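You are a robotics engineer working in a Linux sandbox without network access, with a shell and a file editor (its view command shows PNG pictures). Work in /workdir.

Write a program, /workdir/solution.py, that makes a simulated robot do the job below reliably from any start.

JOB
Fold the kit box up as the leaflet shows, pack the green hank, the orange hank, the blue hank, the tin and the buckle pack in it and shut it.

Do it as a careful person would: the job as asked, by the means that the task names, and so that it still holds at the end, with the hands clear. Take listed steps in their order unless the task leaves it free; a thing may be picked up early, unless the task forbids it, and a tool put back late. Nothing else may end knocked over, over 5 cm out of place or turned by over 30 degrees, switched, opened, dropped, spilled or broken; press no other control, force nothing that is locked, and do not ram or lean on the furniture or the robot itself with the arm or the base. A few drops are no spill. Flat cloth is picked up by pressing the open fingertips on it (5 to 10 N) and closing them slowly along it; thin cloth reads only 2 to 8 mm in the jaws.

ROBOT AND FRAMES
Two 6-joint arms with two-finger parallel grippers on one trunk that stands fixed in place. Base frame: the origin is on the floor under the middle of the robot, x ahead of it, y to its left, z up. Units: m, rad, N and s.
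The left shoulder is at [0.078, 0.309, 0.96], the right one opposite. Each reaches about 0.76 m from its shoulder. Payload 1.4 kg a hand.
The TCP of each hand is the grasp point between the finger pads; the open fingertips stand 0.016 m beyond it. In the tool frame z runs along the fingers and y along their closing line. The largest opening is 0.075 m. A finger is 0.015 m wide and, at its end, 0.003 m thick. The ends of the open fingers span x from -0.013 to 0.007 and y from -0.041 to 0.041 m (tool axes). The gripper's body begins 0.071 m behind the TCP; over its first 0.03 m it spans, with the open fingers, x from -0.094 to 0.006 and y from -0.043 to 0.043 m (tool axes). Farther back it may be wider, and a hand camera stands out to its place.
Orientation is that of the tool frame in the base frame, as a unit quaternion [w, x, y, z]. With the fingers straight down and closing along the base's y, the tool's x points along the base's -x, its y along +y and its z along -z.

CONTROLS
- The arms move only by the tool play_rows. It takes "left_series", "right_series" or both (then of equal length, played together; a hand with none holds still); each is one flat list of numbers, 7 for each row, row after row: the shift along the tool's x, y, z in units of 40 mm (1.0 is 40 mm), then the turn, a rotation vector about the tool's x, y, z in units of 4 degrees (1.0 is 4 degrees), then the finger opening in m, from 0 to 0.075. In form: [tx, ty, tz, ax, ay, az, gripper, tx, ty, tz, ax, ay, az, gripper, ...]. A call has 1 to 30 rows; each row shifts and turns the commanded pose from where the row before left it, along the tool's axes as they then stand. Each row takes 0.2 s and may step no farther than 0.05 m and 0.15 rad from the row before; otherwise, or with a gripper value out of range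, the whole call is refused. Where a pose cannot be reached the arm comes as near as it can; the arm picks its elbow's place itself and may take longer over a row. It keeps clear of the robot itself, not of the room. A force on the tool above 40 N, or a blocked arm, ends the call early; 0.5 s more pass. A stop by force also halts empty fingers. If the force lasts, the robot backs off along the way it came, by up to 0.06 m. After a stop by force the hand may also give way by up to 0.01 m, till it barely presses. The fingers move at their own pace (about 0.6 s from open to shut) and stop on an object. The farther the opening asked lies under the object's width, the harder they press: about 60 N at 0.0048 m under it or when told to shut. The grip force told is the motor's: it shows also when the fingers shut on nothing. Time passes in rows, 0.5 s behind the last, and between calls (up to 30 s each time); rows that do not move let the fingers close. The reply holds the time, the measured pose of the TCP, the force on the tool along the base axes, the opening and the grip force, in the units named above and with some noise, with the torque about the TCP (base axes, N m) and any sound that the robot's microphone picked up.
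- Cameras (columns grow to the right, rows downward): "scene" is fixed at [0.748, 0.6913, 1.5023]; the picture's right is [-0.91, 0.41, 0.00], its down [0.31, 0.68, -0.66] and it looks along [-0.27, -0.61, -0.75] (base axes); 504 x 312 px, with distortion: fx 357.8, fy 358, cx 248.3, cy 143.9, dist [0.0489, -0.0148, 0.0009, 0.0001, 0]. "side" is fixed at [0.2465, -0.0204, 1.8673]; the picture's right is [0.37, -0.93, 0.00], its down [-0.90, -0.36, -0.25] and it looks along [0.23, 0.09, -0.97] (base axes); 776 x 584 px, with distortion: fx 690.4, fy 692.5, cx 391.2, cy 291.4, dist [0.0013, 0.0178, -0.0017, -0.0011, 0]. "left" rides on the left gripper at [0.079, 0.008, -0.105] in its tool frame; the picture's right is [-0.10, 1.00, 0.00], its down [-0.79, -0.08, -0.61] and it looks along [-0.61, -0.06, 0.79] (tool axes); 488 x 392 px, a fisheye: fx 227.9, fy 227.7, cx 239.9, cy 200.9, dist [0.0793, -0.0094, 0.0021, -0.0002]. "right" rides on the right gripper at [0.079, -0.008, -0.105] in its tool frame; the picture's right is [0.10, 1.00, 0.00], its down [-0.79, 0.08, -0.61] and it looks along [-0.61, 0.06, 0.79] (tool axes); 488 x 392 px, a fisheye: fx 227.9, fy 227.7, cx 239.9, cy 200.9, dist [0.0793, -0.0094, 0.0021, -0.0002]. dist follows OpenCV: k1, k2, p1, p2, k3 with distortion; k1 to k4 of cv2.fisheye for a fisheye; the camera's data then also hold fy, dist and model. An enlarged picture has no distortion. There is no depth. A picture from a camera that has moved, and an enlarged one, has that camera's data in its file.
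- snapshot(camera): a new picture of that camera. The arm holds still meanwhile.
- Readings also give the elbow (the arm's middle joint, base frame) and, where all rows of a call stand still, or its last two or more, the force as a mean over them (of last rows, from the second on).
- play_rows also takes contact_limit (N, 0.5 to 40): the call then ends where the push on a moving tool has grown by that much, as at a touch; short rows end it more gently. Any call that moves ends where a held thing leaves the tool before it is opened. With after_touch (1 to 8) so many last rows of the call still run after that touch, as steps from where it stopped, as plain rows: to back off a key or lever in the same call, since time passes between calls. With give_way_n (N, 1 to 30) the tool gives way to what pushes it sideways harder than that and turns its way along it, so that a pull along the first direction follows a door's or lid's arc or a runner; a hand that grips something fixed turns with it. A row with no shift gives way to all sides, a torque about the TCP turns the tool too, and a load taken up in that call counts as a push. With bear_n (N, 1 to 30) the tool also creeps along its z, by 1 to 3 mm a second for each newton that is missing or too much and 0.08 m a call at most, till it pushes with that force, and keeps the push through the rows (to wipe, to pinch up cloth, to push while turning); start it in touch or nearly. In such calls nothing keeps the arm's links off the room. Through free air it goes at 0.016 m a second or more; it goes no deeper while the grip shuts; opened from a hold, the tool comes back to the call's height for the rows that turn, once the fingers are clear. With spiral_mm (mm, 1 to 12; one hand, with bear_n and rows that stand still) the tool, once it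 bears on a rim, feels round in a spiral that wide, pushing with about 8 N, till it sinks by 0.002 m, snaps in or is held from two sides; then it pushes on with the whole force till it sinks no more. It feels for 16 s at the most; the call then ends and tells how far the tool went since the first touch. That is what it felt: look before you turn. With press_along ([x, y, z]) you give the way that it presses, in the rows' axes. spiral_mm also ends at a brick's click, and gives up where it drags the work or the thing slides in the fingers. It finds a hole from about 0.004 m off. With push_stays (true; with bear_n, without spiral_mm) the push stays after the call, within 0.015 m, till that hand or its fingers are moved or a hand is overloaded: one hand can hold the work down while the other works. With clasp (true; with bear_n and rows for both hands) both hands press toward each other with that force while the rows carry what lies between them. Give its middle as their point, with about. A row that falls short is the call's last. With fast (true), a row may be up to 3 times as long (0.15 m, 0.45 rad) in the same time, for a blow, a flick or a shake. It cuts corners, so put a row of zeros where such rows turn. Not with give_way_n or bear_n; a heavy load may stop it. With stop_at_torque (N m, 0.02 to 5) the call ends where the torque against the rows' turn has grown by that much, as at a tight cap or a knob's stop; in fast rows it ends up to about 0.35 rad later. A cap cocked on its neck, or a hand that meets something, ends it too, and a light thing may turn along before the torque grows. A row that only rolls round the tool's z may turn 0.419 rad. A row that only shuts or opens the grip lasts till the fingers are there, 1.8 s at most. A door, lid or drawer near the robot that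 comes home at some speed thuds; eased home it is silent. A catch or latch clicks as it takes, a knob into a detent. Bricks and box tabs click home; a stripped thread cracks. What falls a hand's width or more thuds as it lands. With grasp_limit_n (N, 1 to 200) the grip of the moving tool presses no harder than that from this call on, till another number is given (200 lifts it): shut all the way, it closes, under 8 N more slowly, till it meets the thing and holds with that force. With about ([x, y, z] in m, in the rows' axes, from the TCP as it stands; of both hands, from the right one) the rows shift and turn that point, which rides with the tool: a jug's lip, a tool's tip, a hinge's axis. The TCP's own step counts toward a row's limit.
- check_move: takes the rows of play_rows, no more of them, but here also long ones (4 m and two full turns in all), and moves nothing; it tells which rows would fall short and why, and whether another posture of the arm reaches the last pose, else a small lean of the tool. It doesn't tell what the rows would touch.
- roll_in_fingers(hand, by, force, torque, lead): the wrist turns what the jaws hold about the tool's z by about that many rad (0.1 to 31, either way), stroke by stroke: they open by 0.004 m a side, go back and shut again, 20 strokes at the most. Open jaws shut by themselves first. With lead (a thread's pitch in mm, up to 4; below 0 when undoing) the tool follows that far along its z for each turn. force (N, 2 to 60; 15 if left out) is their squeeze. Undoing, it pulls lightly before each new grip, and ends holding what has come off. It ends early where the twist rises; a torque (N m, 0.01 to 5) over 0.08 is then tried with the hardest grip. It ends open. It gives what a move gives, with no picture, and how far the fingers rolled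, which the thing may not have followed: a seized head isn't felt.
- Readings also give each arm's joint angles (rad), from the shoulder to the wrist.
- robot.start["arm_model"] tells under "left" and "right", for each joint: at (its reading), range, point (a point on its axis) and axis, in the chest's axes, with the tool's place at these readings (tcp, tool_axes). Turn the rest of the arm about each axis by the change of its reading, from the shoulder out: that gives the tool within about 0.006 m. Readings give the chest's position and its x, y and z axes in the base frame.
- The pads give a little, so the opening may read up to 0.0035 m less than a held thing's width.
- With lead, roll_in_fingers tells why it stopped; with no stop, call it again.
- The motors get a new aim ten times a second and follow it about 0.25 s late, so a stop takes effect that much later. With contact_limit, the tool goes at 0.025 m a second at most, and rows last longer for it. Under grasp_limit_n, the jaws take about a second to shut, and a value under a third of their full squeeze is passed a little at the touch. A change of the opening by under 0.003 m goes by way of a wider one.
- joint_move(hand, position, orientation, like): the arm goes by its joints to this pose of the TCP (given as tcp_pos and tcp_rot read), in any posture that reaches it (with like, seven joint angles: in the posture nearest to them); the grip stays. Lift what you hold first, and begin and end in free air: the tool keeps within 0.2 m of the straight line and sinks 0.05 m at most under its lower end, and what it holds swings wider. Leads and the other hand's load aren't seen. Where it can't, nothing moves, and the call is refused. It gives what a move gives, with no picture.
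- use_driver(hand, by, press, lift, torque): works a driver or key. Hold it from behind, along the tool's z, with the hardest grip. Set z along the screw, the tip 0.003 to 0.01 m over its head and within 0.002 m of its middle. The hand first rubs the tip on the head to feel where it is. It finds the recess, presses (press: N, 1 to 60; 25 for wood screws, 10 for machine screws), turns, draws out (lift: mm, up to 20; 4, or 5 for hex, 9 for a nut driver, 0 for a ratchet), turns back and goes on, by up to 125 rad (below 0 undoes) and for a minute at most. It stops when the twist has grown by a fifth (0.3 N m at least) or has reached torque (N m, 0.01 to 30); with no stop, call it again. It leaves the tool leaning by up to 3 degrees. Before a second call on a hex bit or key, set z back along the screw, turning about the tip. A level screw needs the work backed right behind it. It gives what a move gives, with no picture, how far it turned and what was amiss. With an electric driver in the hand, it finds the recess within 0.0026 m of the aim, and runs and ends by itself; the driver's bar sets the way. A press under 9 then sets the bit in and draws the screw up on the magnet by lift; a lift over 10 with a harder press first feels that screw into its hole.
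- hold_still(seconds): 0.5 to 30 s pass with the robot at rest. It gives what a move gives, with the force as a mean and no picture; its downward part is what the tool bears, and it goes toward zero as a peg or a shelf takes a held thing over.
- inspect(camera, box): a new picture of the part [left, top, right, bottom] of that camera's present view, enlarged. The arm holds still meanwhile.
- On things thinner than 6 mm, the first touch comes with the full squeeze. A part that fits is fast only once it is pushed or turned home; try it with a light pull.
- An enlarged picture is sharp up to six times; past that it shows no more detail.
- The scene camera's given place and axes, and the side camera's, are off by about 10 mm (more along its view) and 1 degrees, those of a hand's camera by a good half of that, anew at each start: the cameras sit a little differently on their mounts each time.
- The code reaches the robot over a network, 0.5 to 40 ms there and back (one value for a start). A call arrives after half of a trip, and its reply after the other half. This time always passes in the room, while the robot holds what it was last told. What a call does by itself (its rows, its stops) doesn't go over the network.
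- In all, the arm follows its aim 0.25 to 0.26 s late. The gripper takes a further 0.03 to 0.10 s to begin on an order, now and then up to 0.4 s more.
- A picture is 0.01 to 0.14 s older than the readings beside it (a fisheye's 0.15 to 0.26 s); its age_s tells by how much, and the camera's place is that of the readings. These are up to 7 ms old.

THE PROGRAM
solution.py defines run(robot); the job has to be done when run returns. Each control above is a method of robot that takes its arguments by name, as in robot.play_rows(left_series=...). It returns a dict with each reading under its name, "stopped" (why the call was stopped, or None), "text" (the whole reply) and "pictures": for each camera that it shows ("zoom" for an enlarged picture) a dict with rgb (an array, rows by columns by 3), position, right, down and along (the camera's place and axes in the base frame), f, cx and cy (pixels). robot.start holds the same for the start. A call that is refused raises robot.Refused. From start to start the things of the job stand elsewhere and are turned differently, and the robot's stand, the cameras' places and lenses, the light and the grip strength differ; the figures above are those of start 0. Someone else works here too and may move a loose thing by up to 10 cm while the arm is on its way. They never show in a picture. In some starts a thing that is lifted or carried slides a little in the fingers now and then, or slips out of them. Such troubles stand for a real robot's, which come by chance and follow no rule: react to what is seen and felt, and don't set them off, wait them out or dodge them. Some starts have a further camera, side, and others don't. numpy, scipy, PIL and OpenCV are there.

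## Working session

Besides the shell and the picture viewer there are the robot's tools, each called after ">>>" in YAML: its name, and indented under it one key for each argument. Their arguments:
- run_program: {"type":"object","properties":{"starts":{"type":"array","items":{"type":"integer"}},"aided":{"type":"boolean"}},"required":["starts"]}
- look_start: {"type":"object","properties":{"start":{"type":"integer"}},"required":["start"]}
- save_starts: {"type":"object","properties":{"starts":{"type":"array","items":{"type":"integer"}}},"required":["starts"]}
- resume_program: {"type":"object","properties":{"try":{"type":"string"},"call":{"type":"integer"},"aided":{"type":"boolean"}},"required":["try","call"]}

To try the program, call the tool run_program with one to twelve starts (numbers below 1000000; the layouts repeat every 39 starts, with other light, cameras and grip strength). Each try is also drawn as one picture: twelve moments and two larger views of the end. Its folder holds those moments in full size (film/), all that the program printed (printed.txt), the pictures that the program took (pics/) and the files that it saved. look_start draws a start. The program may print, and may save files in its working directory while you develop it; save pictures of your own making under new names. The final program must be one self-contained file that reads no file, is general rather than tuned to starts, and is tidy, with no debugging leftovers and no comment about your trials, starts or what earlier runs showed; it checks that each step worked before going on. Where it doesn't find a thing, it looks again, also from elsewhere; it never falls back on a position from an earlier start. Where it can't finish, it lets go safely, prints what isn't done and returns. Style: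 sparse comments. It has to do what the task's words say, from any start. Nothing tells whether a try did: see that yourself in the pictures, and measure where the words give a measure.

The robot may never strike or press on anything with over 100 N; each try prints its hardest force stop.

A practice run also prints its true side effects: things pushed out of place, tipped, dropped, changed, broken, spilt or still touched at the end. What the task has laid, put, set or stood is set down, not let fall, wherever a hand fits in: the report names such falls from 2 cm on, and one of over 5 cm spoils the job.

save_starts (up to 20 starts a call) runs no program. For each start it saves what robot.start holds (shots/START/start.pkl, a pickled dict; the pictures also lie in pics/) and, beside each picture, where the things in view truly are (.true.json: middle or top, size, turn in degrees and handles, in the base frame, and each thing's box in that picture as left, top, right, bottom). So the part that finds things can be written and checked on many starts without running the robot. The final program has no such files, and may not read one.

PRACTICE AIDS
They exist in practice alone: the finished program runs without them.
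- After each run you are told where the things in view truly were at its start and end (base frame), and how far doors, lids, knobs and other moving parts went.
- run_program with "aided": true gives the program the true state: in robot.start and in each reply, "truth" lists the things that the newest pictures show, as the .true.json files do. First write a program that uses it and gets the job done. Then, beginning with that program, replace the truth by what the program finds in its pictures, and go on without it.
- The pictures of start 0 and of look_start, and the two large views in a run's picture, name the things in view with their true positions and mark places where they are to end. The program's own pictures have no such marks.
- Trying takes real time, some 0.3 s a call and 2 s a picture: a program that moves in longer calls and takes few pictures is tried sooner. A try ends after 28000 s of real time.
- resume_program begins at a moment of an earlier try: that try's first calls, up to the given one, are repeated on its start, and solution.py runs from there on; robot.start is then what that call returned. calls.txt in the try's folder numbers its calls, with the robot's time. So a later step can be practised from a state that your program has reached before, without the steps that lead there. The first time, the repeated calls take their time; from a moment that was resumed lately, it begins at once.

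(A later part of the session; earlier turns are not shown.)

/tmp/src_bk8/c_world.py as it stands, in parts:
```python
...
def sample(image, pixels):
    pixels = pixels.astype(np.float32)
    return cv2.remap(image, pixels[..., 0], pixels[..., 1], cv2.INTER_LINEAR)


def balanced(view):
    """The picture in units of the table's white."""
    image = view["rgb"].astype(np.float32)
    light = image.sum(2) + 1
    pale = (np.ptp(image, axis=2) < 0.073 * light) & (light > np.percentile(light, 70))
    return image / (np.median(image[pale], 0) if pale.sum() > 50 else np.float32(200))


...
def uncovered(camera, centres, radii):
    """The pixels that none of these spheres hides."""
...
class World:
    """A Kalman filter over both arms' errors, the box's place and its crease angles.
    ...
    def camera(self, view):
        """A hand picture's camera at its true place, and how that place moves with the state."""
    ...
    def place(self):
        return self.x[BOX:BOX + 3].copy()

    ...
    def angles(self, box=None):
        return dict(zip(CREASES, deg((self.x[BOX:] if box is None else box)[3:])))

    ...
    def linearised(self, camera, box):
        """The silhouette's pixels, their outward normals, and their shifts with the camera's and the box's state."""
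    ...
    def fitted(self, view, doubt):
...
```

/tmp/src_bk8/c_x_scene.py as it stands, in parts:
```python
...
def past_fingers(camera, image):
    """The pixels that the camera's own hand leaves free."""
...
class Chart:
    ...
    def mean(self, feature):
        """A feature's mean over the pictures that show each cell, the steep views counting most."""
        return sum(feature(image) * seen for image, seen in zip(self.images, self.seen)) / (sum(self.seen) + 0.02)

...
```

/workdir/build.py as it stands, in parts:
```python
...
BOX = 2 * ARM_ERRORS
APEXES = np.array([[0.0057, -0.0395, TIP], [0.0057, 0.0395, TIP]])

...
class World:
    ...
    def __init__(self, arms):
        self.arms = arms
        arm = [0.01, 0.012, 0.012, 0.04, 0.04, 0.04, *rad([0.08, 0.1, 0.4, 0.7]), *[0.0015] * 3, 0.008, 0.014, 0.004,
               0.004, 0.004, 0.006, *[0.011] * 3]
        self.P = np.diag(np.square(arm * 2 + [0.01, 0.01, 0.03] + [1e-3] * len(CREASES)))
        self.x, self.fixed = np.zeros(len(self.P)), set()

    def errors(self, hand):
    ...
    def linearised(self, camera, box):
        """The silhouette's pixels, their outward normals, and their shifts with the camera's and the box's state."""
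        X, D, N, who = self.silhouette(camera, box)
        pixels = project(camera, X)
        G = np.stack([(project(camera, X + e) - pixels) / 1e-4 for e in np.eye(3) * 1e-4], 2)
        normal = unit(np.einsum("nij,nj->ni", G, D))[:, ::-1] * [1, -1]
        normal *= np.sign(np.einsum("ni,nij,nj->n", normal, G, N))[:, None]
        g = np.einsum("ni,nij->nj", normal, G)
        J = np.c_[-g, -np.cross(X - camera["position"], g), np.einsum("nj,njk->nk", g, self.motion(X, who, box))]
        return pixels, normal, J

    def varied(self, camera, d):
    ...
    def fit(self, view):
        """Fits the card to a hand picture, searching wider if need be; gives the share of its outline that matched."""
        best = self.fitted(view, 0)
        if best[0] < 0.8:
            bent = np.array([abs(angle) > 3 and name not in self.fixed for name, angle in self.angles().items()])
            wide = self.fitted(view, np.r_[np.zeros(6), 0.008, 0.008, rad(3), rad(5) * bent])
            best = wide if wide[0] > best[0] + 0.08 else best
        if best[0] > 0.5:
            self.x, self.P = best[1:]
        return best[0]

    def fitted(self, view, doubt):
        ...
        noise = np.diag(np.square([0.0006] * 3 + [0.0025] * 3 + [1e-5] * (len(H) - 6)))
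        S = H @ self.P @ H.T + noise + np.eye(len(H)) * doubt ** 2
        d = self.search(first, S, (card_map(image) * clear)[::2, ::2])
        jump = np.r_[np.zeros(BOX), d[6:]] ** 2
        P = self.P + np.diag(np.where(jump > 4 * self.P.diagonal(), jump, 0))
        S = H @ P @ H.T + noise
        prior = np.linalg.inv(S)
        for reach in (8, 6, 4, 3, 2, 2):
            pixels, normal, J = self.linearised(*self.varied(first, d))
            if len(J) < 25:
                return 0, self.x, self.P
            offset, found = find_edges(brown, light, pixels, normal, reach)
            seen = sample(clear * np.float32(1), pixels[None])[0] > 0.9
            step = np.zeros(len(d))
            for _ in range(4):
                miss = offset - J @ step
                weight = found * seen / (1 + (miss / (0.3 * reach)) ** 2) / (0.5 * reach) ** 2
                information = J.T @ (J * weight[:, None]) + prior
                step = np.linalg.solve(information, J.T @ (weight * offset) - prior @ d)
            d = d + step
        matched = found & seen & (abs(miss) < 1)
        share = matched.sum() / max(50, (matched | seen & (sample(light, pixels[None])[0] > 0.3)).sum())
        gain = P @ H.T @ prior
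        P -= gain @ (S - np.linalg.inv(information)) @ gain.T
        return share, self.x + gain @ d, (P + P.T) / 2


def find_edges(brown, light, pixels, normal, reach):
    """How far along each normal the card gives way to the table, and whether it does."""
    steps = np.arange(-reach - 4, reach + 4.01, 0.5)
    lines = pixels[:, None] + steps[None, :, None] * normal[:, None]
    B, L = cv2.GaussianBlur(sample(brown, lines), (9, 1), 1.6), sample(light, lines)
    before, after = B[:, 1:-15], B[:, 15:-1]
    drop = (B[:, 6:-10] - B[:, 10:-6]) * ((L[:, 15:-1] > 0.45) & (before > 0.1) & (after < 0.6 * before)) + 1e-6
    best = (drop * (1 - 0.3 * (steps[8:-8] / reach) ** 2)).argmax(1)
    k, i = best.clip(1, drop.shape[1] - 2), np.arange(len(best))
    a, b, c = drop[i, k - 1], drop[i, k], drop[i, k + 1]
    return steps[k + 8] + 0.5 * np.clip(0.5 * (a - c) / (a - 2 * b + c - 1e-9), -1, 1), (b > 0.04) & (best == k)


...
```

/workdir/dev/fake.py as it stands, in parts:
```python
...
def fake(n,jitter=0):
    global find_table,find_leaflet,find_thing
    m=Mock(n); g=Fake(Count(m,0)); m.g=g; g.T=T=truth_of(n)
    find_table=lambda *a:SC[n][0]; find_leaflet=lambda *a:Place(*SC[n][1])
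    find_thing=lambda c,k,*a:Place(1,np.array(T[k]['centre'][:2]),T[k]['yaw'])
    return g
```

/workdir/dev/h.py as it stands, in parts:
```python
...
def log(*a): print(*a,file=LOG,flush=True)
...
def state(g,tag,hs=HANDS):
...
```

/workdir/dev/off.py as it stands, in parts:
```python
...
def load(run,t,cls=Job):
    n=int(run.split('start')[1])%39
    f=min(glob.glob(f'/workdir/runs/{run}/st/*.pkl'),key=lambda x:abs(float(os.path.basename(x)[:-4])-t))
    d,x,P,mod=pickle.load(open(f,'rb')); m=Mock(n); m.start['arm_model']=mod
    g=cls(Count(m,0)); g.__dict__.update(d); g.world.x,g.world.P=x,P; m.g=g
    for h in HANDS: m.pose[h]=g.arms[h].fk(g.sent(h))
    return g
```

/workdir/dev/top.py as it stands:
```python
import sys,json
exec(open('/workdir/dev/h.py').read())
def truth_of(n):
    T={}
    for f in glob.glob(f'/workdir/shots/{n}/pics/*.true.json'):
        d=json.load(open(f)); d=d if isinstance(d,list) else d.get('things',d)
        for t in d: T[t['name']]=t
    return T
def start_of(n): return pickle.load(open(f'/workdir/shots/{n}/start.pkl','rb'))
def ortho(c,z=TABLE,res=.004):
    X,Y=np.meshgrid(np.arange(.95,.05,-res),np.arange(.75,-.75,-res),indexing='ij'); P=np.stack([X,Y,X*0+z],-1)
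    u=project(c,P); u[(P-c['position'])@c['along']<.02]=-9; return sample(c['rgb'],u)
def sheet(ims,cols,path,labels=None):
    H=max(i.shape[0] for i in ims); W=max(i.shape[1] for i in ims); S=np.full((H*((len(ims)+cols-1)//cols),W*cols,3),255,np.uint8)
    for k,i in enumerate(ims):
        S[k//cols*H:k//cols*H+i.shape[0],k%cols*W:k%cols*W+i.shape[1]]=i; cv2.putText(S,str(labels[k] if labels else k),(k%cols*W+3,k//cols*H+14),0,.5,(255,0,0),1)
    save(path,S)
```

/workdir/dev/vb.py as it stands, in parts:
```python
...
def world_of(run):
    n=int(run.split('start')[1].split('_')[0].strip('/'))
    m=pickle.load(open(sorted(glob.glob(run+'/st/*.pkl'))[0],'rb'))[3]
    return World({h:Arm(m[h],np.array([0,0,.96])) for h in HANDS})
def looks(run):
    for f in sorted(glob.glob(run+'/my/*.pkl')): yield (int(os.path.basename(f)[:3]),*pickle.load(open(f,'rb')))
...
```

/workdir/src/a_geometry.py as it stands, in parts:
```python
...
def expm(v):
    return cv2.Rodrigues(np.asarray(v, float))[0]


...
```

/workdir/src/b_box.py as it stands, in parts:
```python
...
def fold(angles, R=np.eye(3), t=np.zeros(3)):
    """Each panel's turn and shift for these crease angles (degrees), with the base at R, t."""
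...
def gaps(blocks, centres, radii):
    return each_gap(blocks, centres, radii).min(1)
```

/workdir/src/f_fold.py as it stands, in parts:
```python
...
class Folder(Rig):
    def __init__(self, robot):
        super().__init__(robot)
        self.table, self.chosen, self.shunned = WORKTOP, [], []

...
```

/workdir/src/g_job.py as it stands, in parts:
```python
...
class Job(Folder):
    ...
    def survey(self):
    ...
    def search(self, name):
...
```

View /workdir/runs/104_start204/film.png

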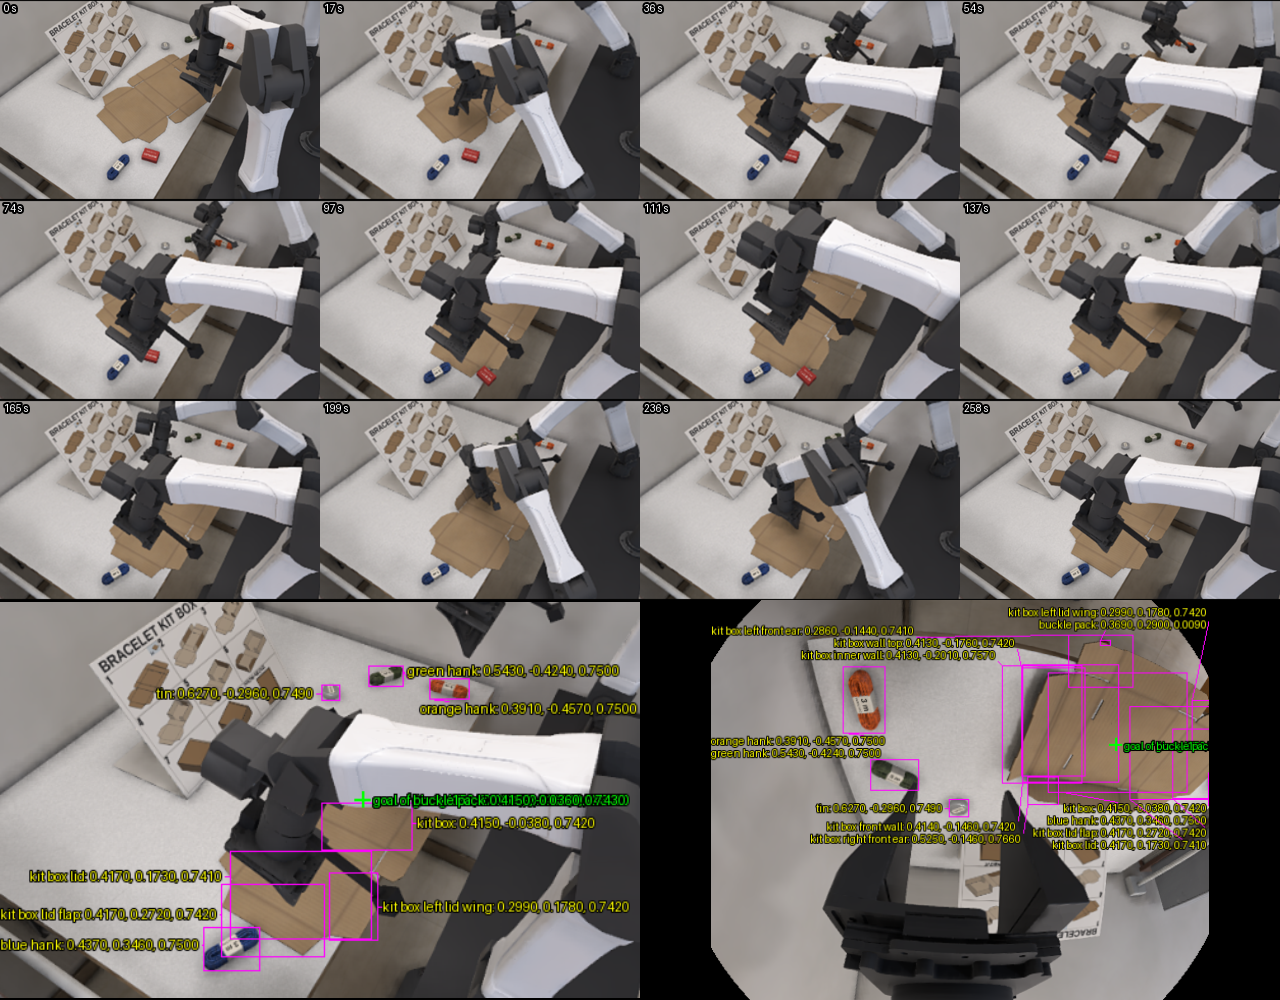

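```bash
cd /workdir; cat > dev/over.py <<'EOF'
import re,glob,sys,ast
for f in sorted(sum([glob.glob(f'/workdir/runs/{p}*/log.txt') for p in sys.argv[2:]],[])):
    L=open(f).read().split('\n'); box=None; cur=None
    for l in L:
        m=re.search(r"(\{[^{}]*\}) \[\((.*)\)\]",l)
        if l.startswith('overfold') and sys.argv[1] in l: cur=dict(h=l,b=box,felt=[])
        if m:
            T=ast.literal_eval(m[1]); box=[float(x) for x in m[2].split(',')][:3]
        if cur and ' push ' in l: cur['felt'].append(l.split()[2])
        if cur and ' over ' in l:
            tips=re.findall(r'([LR]) tip (\S+ \S+)',l); cur['tips']=tips; n=' '.join(cur['h'].split()[1:3]); cur['max']=T.get(n) or T.get(n.replace('wing','lid wing')); cur['over']=l.split()[2]
        if cur and 'look' in l and 'tips' in cur: cur['m']=l.split()[3]
        if cur and ' after ' in l and 'tips' in cur:
            print(f.split('/')[-2][-3:],re.sub(r'\s+',' ',cur['h'][9:]),'|',' '.join(a+' '+b for a,b in cur['tips']),'| felt',len(cur['felt']),cur['over'],'true',cur['max'],'rest',T.get(n),'| shift %.0f %.0f %.0f'%((box[0]-cur['b'][0])*1e3,(box[1]-cur['b'][1])*1e3,box[2]-cur['b'][2]),cur.get('m')); cur=None
EOF
python3 dev/over.py side 103 104 | cut -c1-170; echo; grep -h "  look" runs/104_*/log.txt | awk '{printf "%.1f\n",$4}' | sort | uniq -c | tr '\n' ' '; echo;  grep -h "  look" runs/104_start{232,199,200,166,167,168,170}/log.txt | awk '{printf "%.1f\n",$4}' | sort | uniq -c | tr '\n' ' '
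```

```text
159 right side 151 right 1.02 -1 [ 0.259 -0. -0.966] 1 | L -26 46 R 62 -57 | felt 6 160 true 158 rest 91 | shift -1 0 -1 0.77
159 left side 151 right 1.27 -1 [-0.259 0. -0.966] 1 | L 20 45 R -56 -58 | felt 5 157 true 155 rest 91 | shift 4 1 1 0.97
160 right side 151 left 0.9 1 [ 0.259 -0. -0.966] 1 | L 61 56 R -26 -45 | felt 7 160 true 160 rest 94 | shift 0 1 0 0.90
160 left side 151 left 0.29 1 [ 0. 0. -1.] 1 | L -63 52 R 17 -45 | felt 5 152 true 151 rest 88 | shift 3 0 -1 0.87
160 left side 100 right 0.37 -1 [ 0. 0. -1.] 1 | L -0 115 R -110 -61 | felt 0 77 true 92 rest 89 | shift 4 -1 1 0.93
161 right side 151 right 0.91 -1 [ 0.259 -0. -0.966] 1 | L -24 46 R 62 -56 | felt 7 160 true 160 rest 94 | shift -1 -1 0 0.65
161 right side 155 right 1.36 -1 [ 0.259 -0. -0.966] 1 | L -26 48 R 64 -60 | felt 1 155 true 157 rest 94 | shift 0 0 0 0.65
161 right side 155 right 1.83 -1 [ 0. 0.259 -0.966] 1 | L -25 47 R 62 -59 | felt 1 156 true 158 rest 94 | shift 0 0 0 0.63
161 right side 155 right 2.14 -1 [ 0.259 -0. -0.966] 1 | L -27 46 R 61 -56 | felt 1 157 true 155 rest 94 | shift 0 0 0 0.51
161 left side 151 right 0.86 -1 [ 0. 0. -1.] 1 | L 19 46 R -63 -54 | felt 5 158 true 158 rest 92 | shift 2 0 1 0.87
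163 right side 151 left 1.48 1 [ 0.5 -0. -0.866] 1 | L 73 54 R -25 -47 | felt 8 151 true 148 rest 88 | shift -1 0 1 0.97
163 left side 151 right 0.44 -1 [ 0. 0. -1.] 1 | L -1 117 R -67 -57 | felt 5 151 true 146 rest 86 | shift 4 1 1 0.98
163 left side 155 right 0.31 -1 [ 0. 0. -1.] 1 | L -3 118 R -59 -51 | felt 8 162 true 162 rest 96 | shift 0 0 0 0.95
165 right side 151 right 0.89 -1 [ 0.259 -0. -0.966] 1 | L -2 114 R 63 -57 | felt 5 152 true 148 rest 87 | shift -4 0 -1 0.82
165 left side 151 left 1.16 1 [-0.259 0. -0.966] 1 | L -61 58 R 23 -48 | felt 4 150 true 147 rest 87 | shift 5 -1 -2 0.92
180 right side 151 right 0.88 -1 [ 0.259 -0. -0.966] 1 | L -3 117 R 67 -57 | felt 6 151 true 146 rest 86 | shift -2 0 0 0.92
180 left side 151 right 1.19 -1 [-0.259 0. -0.966] 1 | L 20 43 R -68 -58 | felt 6 150 true 148 rest 87 | shift 2 -1 1 1.00
189 right side 151 right 0.9 -1 [ 0.259 -0. -0.966] 1 | L -1 117 R 64 -52 | felt 7 154 true 151 rest 89 | shift -1 0 0 0.86
189 left side 151 right 0.53 -1 [ 0. 0. -1.] 1 | L 1 114 R -63 -58 | felt 4 150 true 143 rest 84 | shift 8 0 2 0.97
189 left side 155 right 0.67 -1 [ 0. 0. -1.] 1 | L 19 46 R -57 -55 | felt 4 159 true 160 rest 95 | shift 0 0 0 0.84
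193 right side 151 left 1.89 1 [ 0.259 -0. -0.966] 1 | L 64 55 R -25 -50 | felt 7 160 true 159 rest 93 | shift -6 6 2 0.69
193 left side 151 right 1.16 -1 [-0.259 0. -0.966] 1 | L 18 46 R -68 -58 | felt 6 152 true 150 rest 88 | shift 3 0 1 0.81
166 right side 151 right 1.09 -1 [ 0.259 -0. -0.966] 1 | L -29 47 R 61 -51 | felt 5 158 true 157 rest 90 | shift 0 -1 0 0.98
166 left side 151 right 0.28 -1 [ 0. 0. -1.] 1 | L -4 117 R -65 -50 | felt 9 154 true 153 rest 90 | shift 3 1 1 0.99
167 right side 151 left 1.4 1 [ 0.259 -0. -0.966] 1 | L 70 54 R -57 1 | felt 6 152 true 149 rest 88 | shift 0 0 0 0.98
167 left side 151 right 0.42 -1 [ 0. 0. -1.] 1 | L -3 120 R -66 -52 | felt 7 152 true 149 rest 88 | shift 3 2 1 0.96
168 right side 151 right 1.62 -1 [ 0.5 -0. -0.866] 1 | L -25 47 R 73 -52 | felt 8 152 true 147 rest 87 | shift 0 0 0 0.51
168 left side 151 right 0.54 -1 [ 0. 0. -1.] 1 | L 19 46 R -66 -56 | felt 7 159 true 158 rest 93 | shift 2 1 1 0.95
170 right side 151 right 0.9 -1 [ 0.259 -0. -0.966] 1 | L -4 116 R 65 -56 | felt 6 153 true 147 rest 87 | shift -7 1 -2 0.79
170 left side 151 left 1.17 1 [-0.259 0. -0.966] 1 | L -69 60 R 20 -48 | felt 8 159 true 158 rest 93 | shift 3 0 -1 0.99
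199 right side 151 right 1.49 -1 [ 0.5 -0. -0.866] 1 | L -2 117 R 73 -52 | felt 8 152 true 146 rest 86 | shift 0 0 0 0.20
199 left side 151 right 0.39 0 [ 0. 0. -1.] 1 | L 1 117 R -67 -1 | felt 6 152 true 146 rest 86 | shift 5 -1 1 0.97
200 right side 151 right 0.9 -1 [ 0.259 -0. -0.966] 1 | L -26 48 R 65 -55 | felt 8 160 true 160 rest 94 | shift 0 -1 0 0.56
200 right side 155 right 1.04 -1 [ 0.259 -0. -0.966] 1 | L -28 51 R 64 -58 | felt 1 155 true 157 rest 94 | shift 0 0 0 0.62
200 left side 151 right 0.3 -1 [ 0. 0. -1.] 1 | L -2 117 R -56 -54 | felt 4 153 true 147 rest 86 | shift 9 0 3 0.97
200 right side 100 right 1.01 -1 [ 0. 0.259 -0.966] 1 | L -4 118 R 101 -61 | felt 0 90 true 92 rest 92 | shift -8 1 -2 0.62
204 right side 151 right 0.89 -1 [ 0.259 -0. -0.966] 1 | L -6 117 R 69 -60 | felt 1 153 true 120 rest 69 | shift -19 4 -6 0.11
204 left side 151 right 0.76 -1 [ 0. 0. -1.] 1 | L 19 47 R -47 -62 | felt 1 169 true None rest None | shift 0 0 0 0.47
232 right side 151 left 0.89 1 [ 0.259 -0. -0.966] 1 | L 64 55 R -29 -50 | felt 8 160 true 160 rest 94 | shift 0 2 1 0.86
232 left side 151 right 1.16 -1 [-0.259 0. -0.966] 1 | L 19 47 R -65 -56 | felt 6 159 true 158 rest 92 | shift 4 0 1 0.88
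232 left side 100 right 0.38 -1 [ 0. 0. -1.] 1 | L 18 45 R -109 -60 | felt 0 77 true 92 rest 92 | shift 3 -2 1 0.97

      2 0.1       2 0.2       2 0.3      10 0.4      17 0.5      34 0.6      56 0.7     103 0.8     213 0.9     321 1.0 
      1 0.2       1 0.3       6 0.4      10 0.5      27 0.6      52 0.7      96 0.8     211 0.9     310 1.0 
```

```bash
cd /workdir; cat > /tmp/p3.py <<'EOF'
exec(open('/workdir/dev/fake.py').read())
for n in range(39):
    LOG=open('/dev/null','w'); g=fake(n); g.survey()
    now=g.world.place(); outline=np.vstack([RINGS[name] @ R.T + t for name, (R, t) in fold({}).items()])
    P=np.linspace(now,g.home,8); C=np.array([outline @ expm(EZ * yaw).T + (x, y, TABLE) for x, y, yaw in P])
    out=[]
    for k,b in g.loose.items():
        gp=gaps([b],C,0)
        if gp.min()<.03: out.append('%s %.0f/%.0f/%.0f x=%.2f'%(k[:4],gp[0]*1e3,gp.min()*1e3,gp[-1]*1e3,b[1][0]))
    print(n,'edge %.3f'%g.table[0,0],'now',(now*[1e3,1e3,57.3]).round(),'home',(g.home*[1e3,1e3,57.3]).round(),out)
EOF
python3 /tmp/p3.py
```

```text
0 edge 0.295 now [477. -28.   5.] home [410. -40.   0.] []
1 edge 0.292 now [514.  44.  19.] home [415. -20.   3.] ['oran 63/16/16 x=0.43', 'blue 8/8/47 x=0.35']
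2 edge 0.307 now [495. -26. -14.] home [420. -40.   0.] ['buck 42/23/42 x=0.45']
3 edge 0.283 now [449. -44.   2.] home [410. -60.   0.] ['blue 28/28/45 x=0.47']
4 edge 0.295 now [457.  24.  27.] home [415.   0.   3.] ['gree 24/8/8 x=0.48']
5 edge 0.298 now [456.  -6.  32.] home [410. -20.   0.] ['gree 31/18/30 x=0.45']
6 edge 0.169 now [299.   2. 163.] home [370.  40. 168.] ['oran 84/15/15 x=0.52', 'buck 75/25/25 x=0.43', 'tin 41/23/42 x=0.34']
7 edge 0.193 now [377.  21.  31.] home [410.   0.   0.] ['gree 45/20/20 x=0.28']
8 edge 0.253 now [455. -59.  10.] home [405. -40.   6.] ['gree 28/28/57 x=0.45', 'oran 26/24/35 x=0.35']
9 edge 0.298 now [470. -99. -16.] home [410. -40.   0.] ['blue 44/-1/-1 x=0.44', 'buck 29/-1/-1 x=0.38']
10 edge 0.199 now [410. -68.   4.] home [410. -40.   0.] []
11 edge 0.241 now [423.  11. -23.] home [415.   0.   0.] []
12 edge 0.169 now [ 450. -138.   12.] home [405. -40.   6.] []
13 edge 0.253 now [ 393.   72. -176.] home [ 400.   60. -183.] ['oran 13/9/27 x=0.49', 'blue 14/14/25 x=0.44']
14 edge 0.259 now [416.   4.  27.] home [410. -20.   0.] []
15 edge 0.268 now [386. -69.  -8.] home [410. -60.  -3.] []
16 edge 0.259 now [ 400. -119.   26.] home [410. -40.   0.] ['blue 93/-1/-1 x=0.46', 'buck 62/-1/-1 x=0.49']
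17 edge 0.169 now [ 358. -150.    8.] home [410. -80.   3.] ['oran 20/20/71 x=0.48', 'blue 86/23/23 x=0.31']
18 edge 0.295 now [473. -64. -26.] home [410. -80.   3.] ['oran 41/19/26 x=0.52', 'blue 60/16/29 x=0.38']
19 edge 0.268 now [396. -32. -20.] home [415. -40.  -6.] []
20 edge 0.313 now [450.   6.  27.] home [425.  20.  -3.] ['gree 18/9/28 x=0.39']
21 edge 0.247 now [457. -35.  -8.] home [415. -40.   0.] ['blue 53/27/27 x=0.33', 'buck 28/28/81 x=0.64']
22 edge 0.247 now [399. -56.  18.] home [410. -80.   3.] ['blue 35/15/34 x=0.43', 'buck 57/24/29 x=0.54']
23 edge 0.202 now [397. -71. -26.] home [415. -60.  -3.] ['oran 48/26/26 x=0.57', 'blue 77/28/28 x=0.26']
24 edge 0.169 now [303. -57. -21.] home [410. -40.   3.] ['oran 24/24/53 x=0.35']
25 edge 0.283 now [495. -87.  22.] home [405. -40.   3.] ['oran 31/21/59 x=0.39']
26 edge 0.187 now [310.  36.   9.] home [400. -20.  -6.] ['blue 27/27/161 x=0.20', 'tin 79/8/8 x=0.51']
27 edge 0.250 now [458.   3.  13.] home [410. -20.   0.] ['gree 55/21/21 x=0.35', 'buck 32/27/27 x=0.52']
28 edge 0.295 now [ 461. -102.   17.] home [410. -60.   0.] ['buck 38/16/16 x=0.54']
29 edge 0.301 now [449.  23.   6.] home [415.   0.   0.] ['gree 43/30/30 x=0.42']
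30 edge 0.181 now [362. -40. -28.] home [415. -60.  -3.] ['blue 49/19/32 x=0.28', 'buck 20/20/41 x=0.43']
31 edge 0.169 now [352. -62. -13.] home [405. -40.   0.] ['tin 24/24/50 x=0.37']
32 edge 0.340 now [ 503.   58. -178.] home [ 455.   20. -189.] ['gree 47/9/9 x=0.45', 'blue 13/5/5 x=0.37']
33 edge 0.289 now [486. -71. -19.] home [410. -40.   0.] ['gree 21/21/76 x=0.56']
34 edge 0.247 now [402. -13.  18.] home [400. -60.   0.] ['buck 20/9/28 x=0.46']
35 edge 0.223 now [361.  77. -14.] home [405.  20.   0.] ['tin 72/15/15 x=0.47']
36 edge 0.256 now [485. 112. 144.] home [415.  80. 186.] ['oran 50/7/33 x=0.33', 'blue 39/18/46 x=0.35']
37 edge 0.169 now [303.  40. -12.] home [350.   0.   3.] ['gree 89/20/20 x=0.46', 'oran 69/21/21 x=0.22']
38 edge 0.235 now [445.  -8.  -4.] home [410. -40.   0.] []
```

```bash
cd /workdir; for d in runs/104_start{232,199,200,166,167,168,170} runs/103_start{159,163,180,189,160}; do awk -v r=${d##*start} '/^  look/{ if ($4<0.56) {l=$2" "$3" "$4; getline n; split(n,a," "); print r, l, "| prev:", substr(p,1,28), "| next:", substr(n,1,30)} } {p=$0}' $d/log.txt; done | cut -c1-120
```

```text
232 31 right 0.54 | prev:   look 30 left 0.96 {'wall t | next: overfold left side 151 right 1
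199 20 right 0.36 | prev:   look 19 left 0.94 {'wall t | next: overfold right side 151 right 
199 21 right 0.20 | prev: 146 over 152 L tip -2 117 3  | next: 149 after R tip 149 -55 83 | m
199 40 right 0.52 | prev:   look 39 left 1.00 {'wall t | next: gauge right front ear 36 36
199 41 right 0.53 | prev:   look 40 right 0.52 {'wall  | next: right front ear right (-1, 18,
199 42 right 0.49 | prev: gauge right front ear 87 37 | next: 251 ear left R tip 88 -94 82 |
199 111 right 0.47 | prev: 695 grip R tip 97 -386 3 | m | next: 702 carried R tip 53 -31 91 | 
200 22 right 0.55 | prev: 145 after R tip 145 -51 82 | | next: overfold right side 155 right 
200 39 right 0.41 | prev: keep KEEP left front ear t 2 | next: gauge right front ear -42 171
200 40 right 0.40 | prev:   look 39 right 0.41 {'inner | next: right front ear right (-1, 18,
200 64 right 0.55 | prev: 334 lift L tip -50 17 -1 | m | next: 338 lifted R tip 1 -150 116 | 
200 72 right 0.46 | prev:   look 71 left 0.87 {'front  | next: roll right (-55, 1, 0, 55) 1.4
200 107 right 0.38 | prev: 654 grip R tip 178 -236 1 |  | next: 660 carried R tip 57 -29 90 | 
200 111 right 0.51 | prev: 698 grip R tip 233 -66 6 | m | next: 702 carried R tip 13 1 93 | mi
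168 17 right 0.51 | prev: 119 over 152 L tip -25 47 1  | next: 122 after R tip 150 -56 83 | m
168 39 right 0.36 | prev:   look 38 left 0.89 {'wall t | next: gauge right front ear 39 31
168 40 right 0.38 | prev:   look 39 right 0.36 {'wall  | next: right front ear right (-1, 18,
168 41 right 0.34 | prev: gauge right front ear 87 27 | next: 246 ear left R tip 90 -96 79 |
168 65 right 0.50 | prev:   look 64 left 0.91 {'front  | next: roll right (-66, 1, 0, 55) 2.6
168 92 right 0.53 | prev: keep KEEP flap t 524.8 call  | next:   look 93 left 0.93 {'front wa
159 39 right 0.38 | prev: keep KEEP left front ear t 2 | next: gauge right front ear -33 176
159 40 right 0.48 | prev:   look 39 right 0.38 {'wall  | next: right front ear right (-1, 18,
159 42 right 0.53 | prev: 238 ear left R tip 90 -105 6 | next: gauge right front ear 42 41
159 43 right 0.54 | prev:   look 42 right 0.53 {'wall  | next: right front ear right (-1, 18,
159 124 right 0.53 | prev: 723 grip R tip 174 -274 2 |  | next: 728 carried R tip 57 -34 92 | 
180 123 right 0.47 | prev: 684 grip R tip -63 -283 -0 | | next: 688 carried R tip -69 5 93 | m
189 39 right 0.48 | prev: 234 ear left R tip -96 -99 7 | next: gauge left front ear 33 22
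189 40 right 0.50 | prev:   look 39 right 0.48 {'wall  | next: left front ear right (1, 18, 0
189 43 right 0.21 | prev: keep KEEP left front ear t 2 | next: gauge right front ear -12 152
189 44 right 0.26 | prev:   look 43 right 0.21 {'inner | next: right front ear right (-1, 18,
189 47 right 0.53 | prev:   look 46 left 0.96 {'wall t | next: gauge right front ear 39 37
189 48 right 0.51 | prev:   look 47 right 0.53 {'wall  | next: right front ear right (-1, 18,
189 49 right 0.44 | prev: gauge right front ear 84 56 | next: 281 ear left R tip 92 -98 80 |
189 51 right 0.54 | prev: gauge right front ear 90 38 | next: right front ear right (-1, 18,
189 52 right 0.53 | prev: gauge right front ear 96 47 | next: 296 ear left R tip 92 -98 77 |
189 75 right 0.28 | prev: keep KEEP lifted t 385.3 cal | next: roll right (-55, 1, 0, 55) 1.8
189 111 right 0.44 | prev: 645 grip R tip 273 -216 3 |  | next: 650 carried R tip 55 -31 94 | 
160 40 right 0.54 | prev: keep KEEP left front ear t 2 | next: gauge right front ear -39 176
160 41 right 0.53 | prev:   look 40 right 0.54 {'wall  | next: right front ear right (-1, 18,
160 44 right 0.48 | prev:   look 43 left 0.99 {'wall t | next: gauge right front ear 42 46
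160 45 right 0.48 | prev:   look 44 right 0.48 {'wall  | next: right front ear right (-1, 18,
160 103 right 0.46 | prev: keep KEEP flap t 561.2 call  | next:   look 104 left 0.95 {'front w
160 113 right 0.48 | prev: 669 grip R tip 92 -344 3 | m | next: 677 carried R tip 52 -31 92 | 
160 124 right 0.51 | prev: slide right 0.58240694699652 | next: 760 slid R tip -70 -15 32 | mi
160 125 right 0.48 | prev:   look 124 right 0.51 {'fron | next: 762 placed R tip -103 -22 86 |
160 126 right 0.50 | prev: slide right 0.50482162558346 | next: 771 slid R tip -117 -1 32 | mi
160 127 right 0.45 | prev:   look 126 right 0.50 {'fron | next: 773 placed R tip -103 -20 87 |
160 144 right 0.43 | prev: slide right 0.68496640577306 | next: 874 slid R tip -82 134 32 | mi
160 145 right 0.49 | prev:   look 144 right 0.43 {'fron | next: TROUBLE pack the things the bo
```

```bash
cd /workdir; python3 - <<'EOF'
import cv2,numpy as np
L=['104_start199/my/021','104_start168/my/041','103_start189/my/043','104_start204/my/019','104_start200/my/107','103_start189/my/075']
I=[cv2.imread(f'runs/{x}.png') for x in L]
cv2.imwrite('/tmp/v1.png',np.vstack([np.hstack(I[:3]),np.hstack(I[3:])]))
EOF
```

```text
(no output)
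```

View /tmp/v1.png

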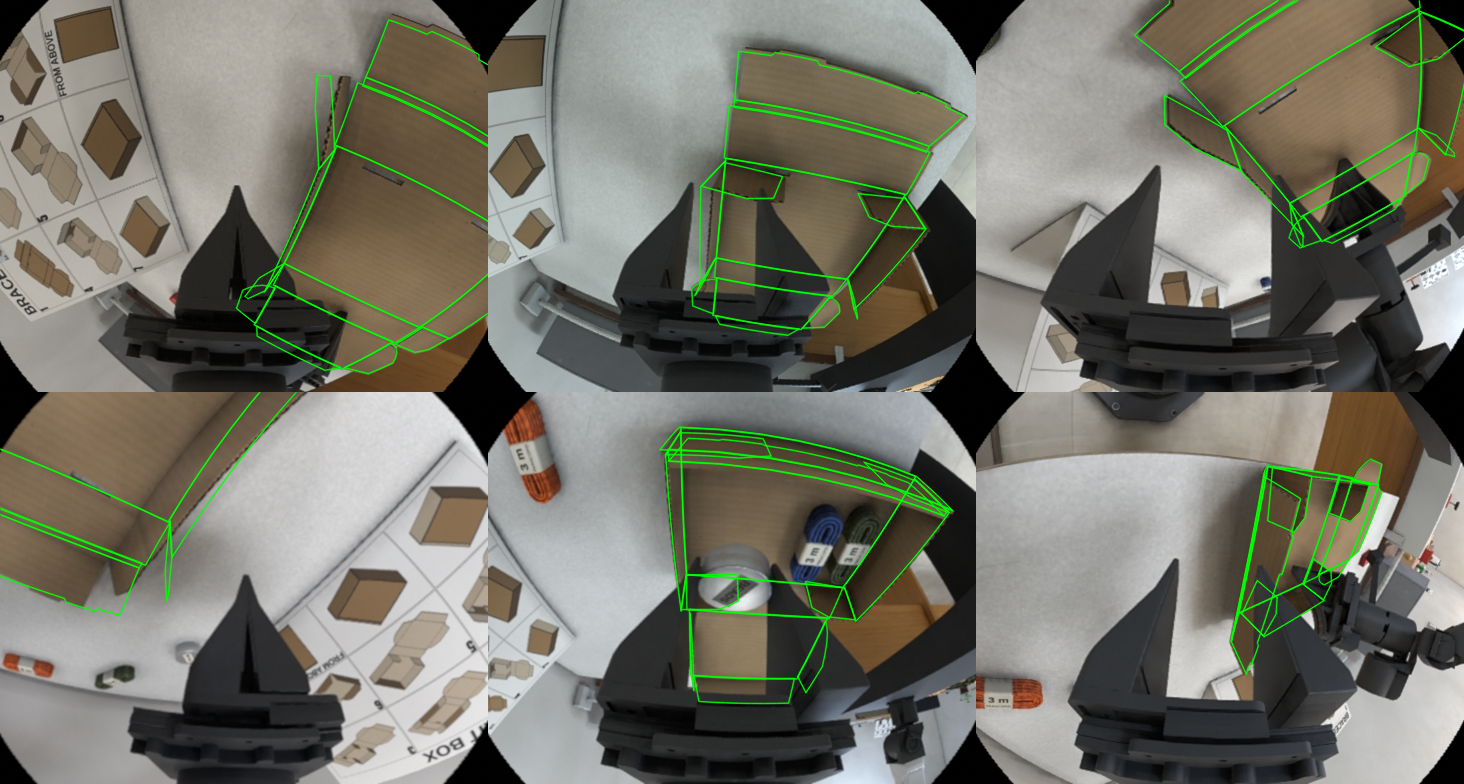

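```bash
cd /workdir; cat dev/vb.py | cut -c1-260; sed -n 1,60p src/c_x_scene.py; python3 - <<'EOF'
exec(open('/workdir/dev/vb.py').read())
L=['104_start199/my/021','104_start168/my/041','103_start189/my/043','104_start200/my/107','103_start189/my/075']
for x in L:
    v,xx,P,T,prior=pickle.load(open(f'/workdir/runs/{x}.pkl','rb'))
    n=int(x.split('start')[1].split('/')[0]); f=sorted(glob.glob(f'/workdir/runs/{x.split("/")[0]}/st/*.pkl'))[0]; mod=pickle.load(open(f,'rb'))[3]
    w=World({h:Arm(mod[h],np.array([0,0,.96])) for h in HANDS}); w.x,w.P=xx,P
    im=balanced(v); cam=w.camera(v)[0]; px,nn,J=w.linearised(cam,w.x[BOX:]); clear=uncovered(cam,*v['arm'])&past_fingers(cam,im)
    s=sample(clear*np.float32(1),px[None])[0]>.9; px,nn=px[s],nn[s]
    br,li=im[...,0]-im[...,2],im.mean(2)
    for nm,d in (('in',-4),('out',4)):
        b,l=sample(br,(px+nn*d)[None])[0],sample(li,(px+nn*d)[None])[0]
        print(x[-14:],len(px),nm,'brown',np.percentile(b,[10,30,50,70,90]).round(2),'light',np.percentile(l,[10,30,50,70,90]).round(2))
EOF
```

```text
# vision bench: load saved looks
import sys,pickle,glob,os
exec(open('/workdir/dev/top.py').read()) if 0 else exec(open('/workdir/dev/h.py').read())
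def world_of(run):
    n=int(run.split('start')[1].split('_')[0].strip('/'))
    m=pickle.load(open(sorted(glob.glob(run+'/st/*.pkl'))[0],'rb'))[3]
    return World({h:Arm(m[h],np.array([0,0,.96])) for h in HANDS})
def looks(run):
    for f in sorted(glob.glob(run+'/my/*.pkl')): yield (int(os.path.basename(f)[:3]),*pickle.load(open(f,'rb')))
def sheet(ims,cols,path='/workdir/pics/a.png'):
    H,W=ims[0].shape[:2]; ims=ims+[ims[0]*0]*(-len(ims)%cols)
    save(path,np.vstack([np.hstack(ims[i:i+cols]) for i in range(0,len(ims),cols)]))


# Length, width and height of the things to pack.
THINGS = {"green hank": mm([93, 28, 20]), "orange hank": mm([93, 28, 20]), "blue hank": mm([93, 28, 20]),
          "tin": mm([41, 41, 18]), "buckle pack": mm([52, 36, 18])}
LEAFLET, LEAFLET_LEAN = mm([410, 290]), 25
WORKTOP = np.array([[0.16, -0.72], [0.9, 0.72]])
Place = namedtuple("Place", "score xy yaw")


def hues(image):
    """For each coloured thing, where a balanced picture shows its colour."""
    r, g, b = np.moveaxis(image + 0.01, 2, 0)
    return {"green hank": (g > 0.97 * r) & (g > 1.2 * b) & (g < 0.55), "blue hank": (b > 1.35 * r) & (b > 1.25 * g),
            "orange hank": (r > 1.55 * g) & (g > 1.45 * b), "buckle pack": (r > 1.6 * g) & (g < 1.3 * b)}


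def board(foot):
    """The leaflet as a block, from the place of its foot."""
    R = turn(EZ, foot.yaw) @ turn(EY, LEAFLET_LEAN)
    return R, np.r_[foot.xy, TABLE] + R @ [0.02, 0, LEAFLET[1] / 2], np.r_[0.02, LEAFLET / 2]


def veil(camera, block, margin):
    """The pixels that a block hides."""
    R, middle, half = block
    corners = np.array(list(itertools.product((-1, 1), repeat=3))) * (half + margin) @ R.T + middle
    points = np.vstack([np.linspace(a, b, 6) for a, b in itertools.combinations(corners, 2)])
    pixels = project(camera, points[unit(points - camera["position"]) @ camera["along"] > 0.1])
    mask = np.zeros(camera["rgb"].shape[:2], np.uint8)
    if len(pixels) > 2:
        cv2.fillConvexPoly(mask, cv2.convexHull(pixels.clip(-9999, 9999).astype(np.int32)), 1)
    return mask


def past_fingers(camera, image):
    """The pixels that the camera's own hand leaves free."""
    spheres = hand_spheres(camera.get("opening", OPEN))
    spheres = spheres[spheres[:, 0] < 0]
    near = uncovered(placed(camera, camera["mount"], camera["axes"]), spheres[:, :3], spheres[:, 3] * 1.7 + 0.002) == 0
    dark = (image.mean(2) < 0.62) & (np.ptp(image, axis=2) < 0.1) & ~hues(image)["green hank"]
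    return 1 - cv2.dilate((near & dark).astype(np.uint8), np.ones((9, 9), np.uint8))


class Chart:
    """Hand pictures redrawn from above on a level plane; rows run along x."""

    def __init__(self, cameras, bounds, cell, height, blocks=()):
        self.low, self.cell = np.array(bounds[0]), cell
        self.x, self.y = (np.arange(low, high, cell) for low, high in zip(*bounds))
        self.points = np.dstack(np.meshgrid(self.x, self.y, TABLE + height, indexing="ij"))
        self.images, self.seen = [], []
        for camera in cameras:
            image = balanced(camera)
            clear = uncovered(camera, *camera["arm"]) & past_fingers(camera, image)
            for block in blocks:
                clear &= 1 - veil(camera, block, 0.012)
            rays, pixels = unit(self.points - camera["position"]), project(camera, self.points)
            self.images.append(sample(image, pixels))
            self.seen.append((sample(clear * np.float32(1), pixels) > 0.9) & (rays @ camera["along"] > 0.55))
tart199/my/021 103 in brown [0.02 0.16 0.22 0.23 0.24] light [0.33 0.54 0.57 0.62 0.68]
tart199/my/021 103 out brown [0.   0.05 0.16 0.35 0.37] light [0.35 0.39 0.43 0.5  0.82]
tart168/my/041 163 in brown [0.02 0.16 0.2  0.22 0.25] light [0.3  0.33 0.51 0.6  0.69]
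tart168/my/041 163 out brown [0.01 0.02 0.05 0.28 0.32] light [0.31 0.4  0.46 0.77 0.97]
tart189/my/043 129 in brown [0.06 0.15 0.24 0.27 0.27] light [0.17 0.36 0.42 0.63 0.74]
tart189/my/043 129 out brown [0.   0.03 0.33 0.38 0.4 ] light [0.24 0.42 0.45 0.49 0.68]
tart200/my/107 98 in brown [0.05 0.1  0.14 0.17 0.19] light [0.22 0.25 0.31 0.35 0.41]
tart200/my/107 98 out brown [-0.01  0.    0.01  0.03  0.39] light [0.11 0.44 0.47 0.57 0.73]
tart189/my/075 165 in brown [0.13 0.15 0.19 0.23 0.27] light [0.33 0.36 0.4  0.57 0.71]
tart189/my/075 165 out brown [-0.02  0.06  0.09  0.32  0.37] light [0.33 0.34 0.37 0.71 1.22]
```

```bash
cd /workdir; cp -r src /tmp/src_bk9; cat > /tmp/e2.py <<'EOF'
import sys; sys.path.insert(0,'/workdir/dev'); from ed import F
with F('c_world') as f:
    f.rep('''        self.x, self.fixed = np.zeros(len(self.P)), set()
''','''        self.x, self.fixed, self.table = np.zeros(len(self.P)), set(), WORKTOP
''')
    f.rep('''APEXES = ''','''WORKTOP = np.array([[0.16, -0.72], [0.9, 0.72]])
APEXES = ''')
    f.rep('''        """The silhouette's pixels, their outward normals, and their shifts with the camera's and the box's state."""''',
          '''        """The silhouette's pixels, their outward normals, their shifts with the state, and which have table behind."""''')
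    f.rep('''        return pixels, normal, J
''','''        eye = camera["position"]
        behind = eye[:2] + (X - eye)[:, :2] * (eye[2] - TABLE) / np.maximum(eye[2] - X[:, 2:], 1e-6)
        return pixels, normal, J, ((behind > self.table[0] + 0.005) & (behind < self.table[1])).all(1)
''')
    f.rep("pixels, normal, J = self.linearised","pixels, normal, J, backed = self.linearised")
    f.rep("(matched | seen & (sample(light","(matched | seen & backed & (sample(light")
    f.rep("(L[:, 15:-1] > 0.45) & (before > 0.1)","(L[:, 15:-1] > 0.3) & (before > 0.08)")
    f.rep("(b > 0.04)","(b > 0.03)")
    f.cut("        if best[0] < 0.8:","        if best[0] > 0.5:",'''        bent = np.array([abs(angle) > 3 and name not in self.fixed for name, angle in self.angles().items()])
        for enough, shift, spin, bend in ((0.8, 0.008, 3, 5), (0.6, 0.02, 7, 12)):
            if best[0] < enough:
                wide = self.fitted(view, np.r_[np.zeros(6), shift, shift, rad(spin), rad(bend) * bent])
                best = wide if wide[0] > best[0] + 10 * shift else best
''')
with F('c_x_scene') as f:
    f.rep("WORKTOP = np.array([[0.16, -0.72], [0.9, 0.72]])\n","")
for n in ('f_fold','g_job'):
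    with F(n) as f:
        f.s=f.s.replace("self.table, self.chosen, self.shunned = WORKTOP, [], []","self.chosen, self.shunned = [], []").replace("self.table","self.world.table")
EOF
python3 /tmp/e2.py; grep -n "world.table" src/*.py | cut -c1-170; cat > /tmp/b1.py <<'EOF'
exec(open('/workdir/dev/vb.py').read())
import re,ast
for run in sys.argv[1:]:
    run='/workdir/runs/'+run; w=world_of(run); txt=open(run+'/log.txt').read()
    w.table=np.array([float(x) for x in re.search(r'^table \[(.*?)\]',txt,re.M)[1].split()]).reshape(2,2)
    old={int(m[1]):float(m[2]) for m in re.finditer(r'^  look (\d+) \w+ (\S+)',txt,re.M)}
    res=[]
    for k,v,x,P,T,prior in looks(run):
        if old[k]>.8 and k%5: continue
        w.x,w.P=prior[0].copy(),prior[1].copy(); w.fixed={n for i,n in enumerate(CREASES) if w.P[BOX+3+i,BOX+3+i]<rad(.6)**2 and w.x[BOX+3+i]>1}
        m=w.fit(v); d=w.x[BOX:]-x[BOX:]; res.append((old[k],m))
        big={n:(round(deg(x[BOX+3+i])),round(deg(w.x[BOX+3+i]))) for i,n in enumerate(CREASES) if abs(d[3+i])>rad(4)}
        if m<.6 or big or abs(d[:2]).max()>.003: print(run[-3:],k,'%.2f->%.2f'%(old[k],m),(d[:3]*[1e3,1e3,57.3]).round(),big,flush=True)
    r=np.array(res); print(run[-3:],len(r),'mean',r.mean(0))
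EOF
(python3 /tmp/b1.py 104_start204 104_start168 104_start166 > /tmp/b1a.txt &) ; python3 /tmp/b1.py 104_start199 104_start200 103_start189; sleep 8; cat /tmp/b1a.txt
```

```text
src/f_fold.py:188:        return point[0] > self.world.table[0, 0] + 0.012
src/g_job.py:66:        self.world.table = find_table(cameras, self.world.places())
src/g_job.py:67:        foot = find_leaflet(cameras, self.world.table, self.world.places())
src/g_job.py:69:        (_, right), (_, left) = self.world.table
src/g_job.py:77:        log("table", self.world.table.ravel(), "leaflet", foot.xy, foot.yaw, "home", self.home, [(n[:4], round(float(p.score), 2), *p.xy.round(3).tolist()
src/g_job.py:86:        bounds = self.world.table + [(0, 0.02), (0, -0.02)] if near is None else near[:2] + np.array([[-0.15], [0.15]])
src/g_job.py:113:            inward = max(0, self.world.table[0, 0] + inset - place[0]) / 0.002
199 20 0.36->0.50 [0. 0. 0.] {}
199 21 0.20->0.78 [ 0. -0. -0.] {'wall top': (1, -8), 'right front ear': (-22, -9)}
199 32 0.79->0.96 [0. 0. 0.] {'wall top': (-6, -1), 'inner wall': (43, 37)}
199 120 0.89->0.69 [0. 0. 0.] {'lid': (74, 79)}
199 49 mean [0.766 0.919]
200 21 0.56->0.90 [-1.  1. -0.] {'right side': (73, 94), 'right front ear': (-28, -40), 'right back ear': (-28, -40)}
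200 23 0.62->0.73 [-0. -0. -0.] {'right side': (86, 78), 'right front ear': (-40, -34)}
200 107 0.38->0.96 [-1.  3.  0.] {}
200 45 mean [0.725 0.919]
189 23 0.67->0.76 [-0. -6.  0.] {'right back ear': (-17, -12)}
189 49 0.44->1.00 [ 0. -2. -0.] {'right side': (76, 86)}
189 120 0.77->0.96 [-0. -1.  0.] {'flap': (60, 55)}
189 47 mean [0.689 0.912]
204 19 0.11->0.12 [0. 0. 0.] {}
204 21 0.09->0.98 [-20.   5.  -6.] {'right side': (86, 70), 'right back ear': (-22, -1)}
204 22 0.52->1.00 [-5. -1. -1.] {'left side': (50, 59), 'right side': (74, 69), 'right back ear': (-4, 1)}
204 25 0.44->0.80 [ 6.  5. -1.] {}
204 27 0.34->0.38 [0. 0. 0.] {}
204 28 0.47->0.54 [-50.  -5.  -0.] {'left side': (95, 80), 'left back ear': (-22, -27)}
204 30 0.39->0.65 [-49.   2.   0.] {'inner wall': (36, 30), 'left side': (95, 88), 'left front ear': (-22, 0)}
204 31 0.49->0.46 [0. 0. 0.] {}
204 32 0.18->0.51 [-52.   9.  -0.] {'left side': (95, 176)}
204 33 0.57->0.51 [-53.  -3.   0.] {'left side': (98, 175)}
204 34 0.36->0.45 [0. 0. 0.] {}
204 38 0.42->0.47 [0. 0. 0.] {}
204 30 mean [0.547 0.801]
168 41 0.34->0.98 [-2. -1. -1.] {'right side': (77, 87)}
168 43 mean [0.733 0.943]
166 15 0.91->1.00 [0. 0. 0.] {'inner wall': (29, 39)}
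166 54 0.68->0.39 [ 19. -21.  -1.] {'inner wall': (17, 36), 'right side': (101, 89)}
166 28 mean [0.892 0.933]
```

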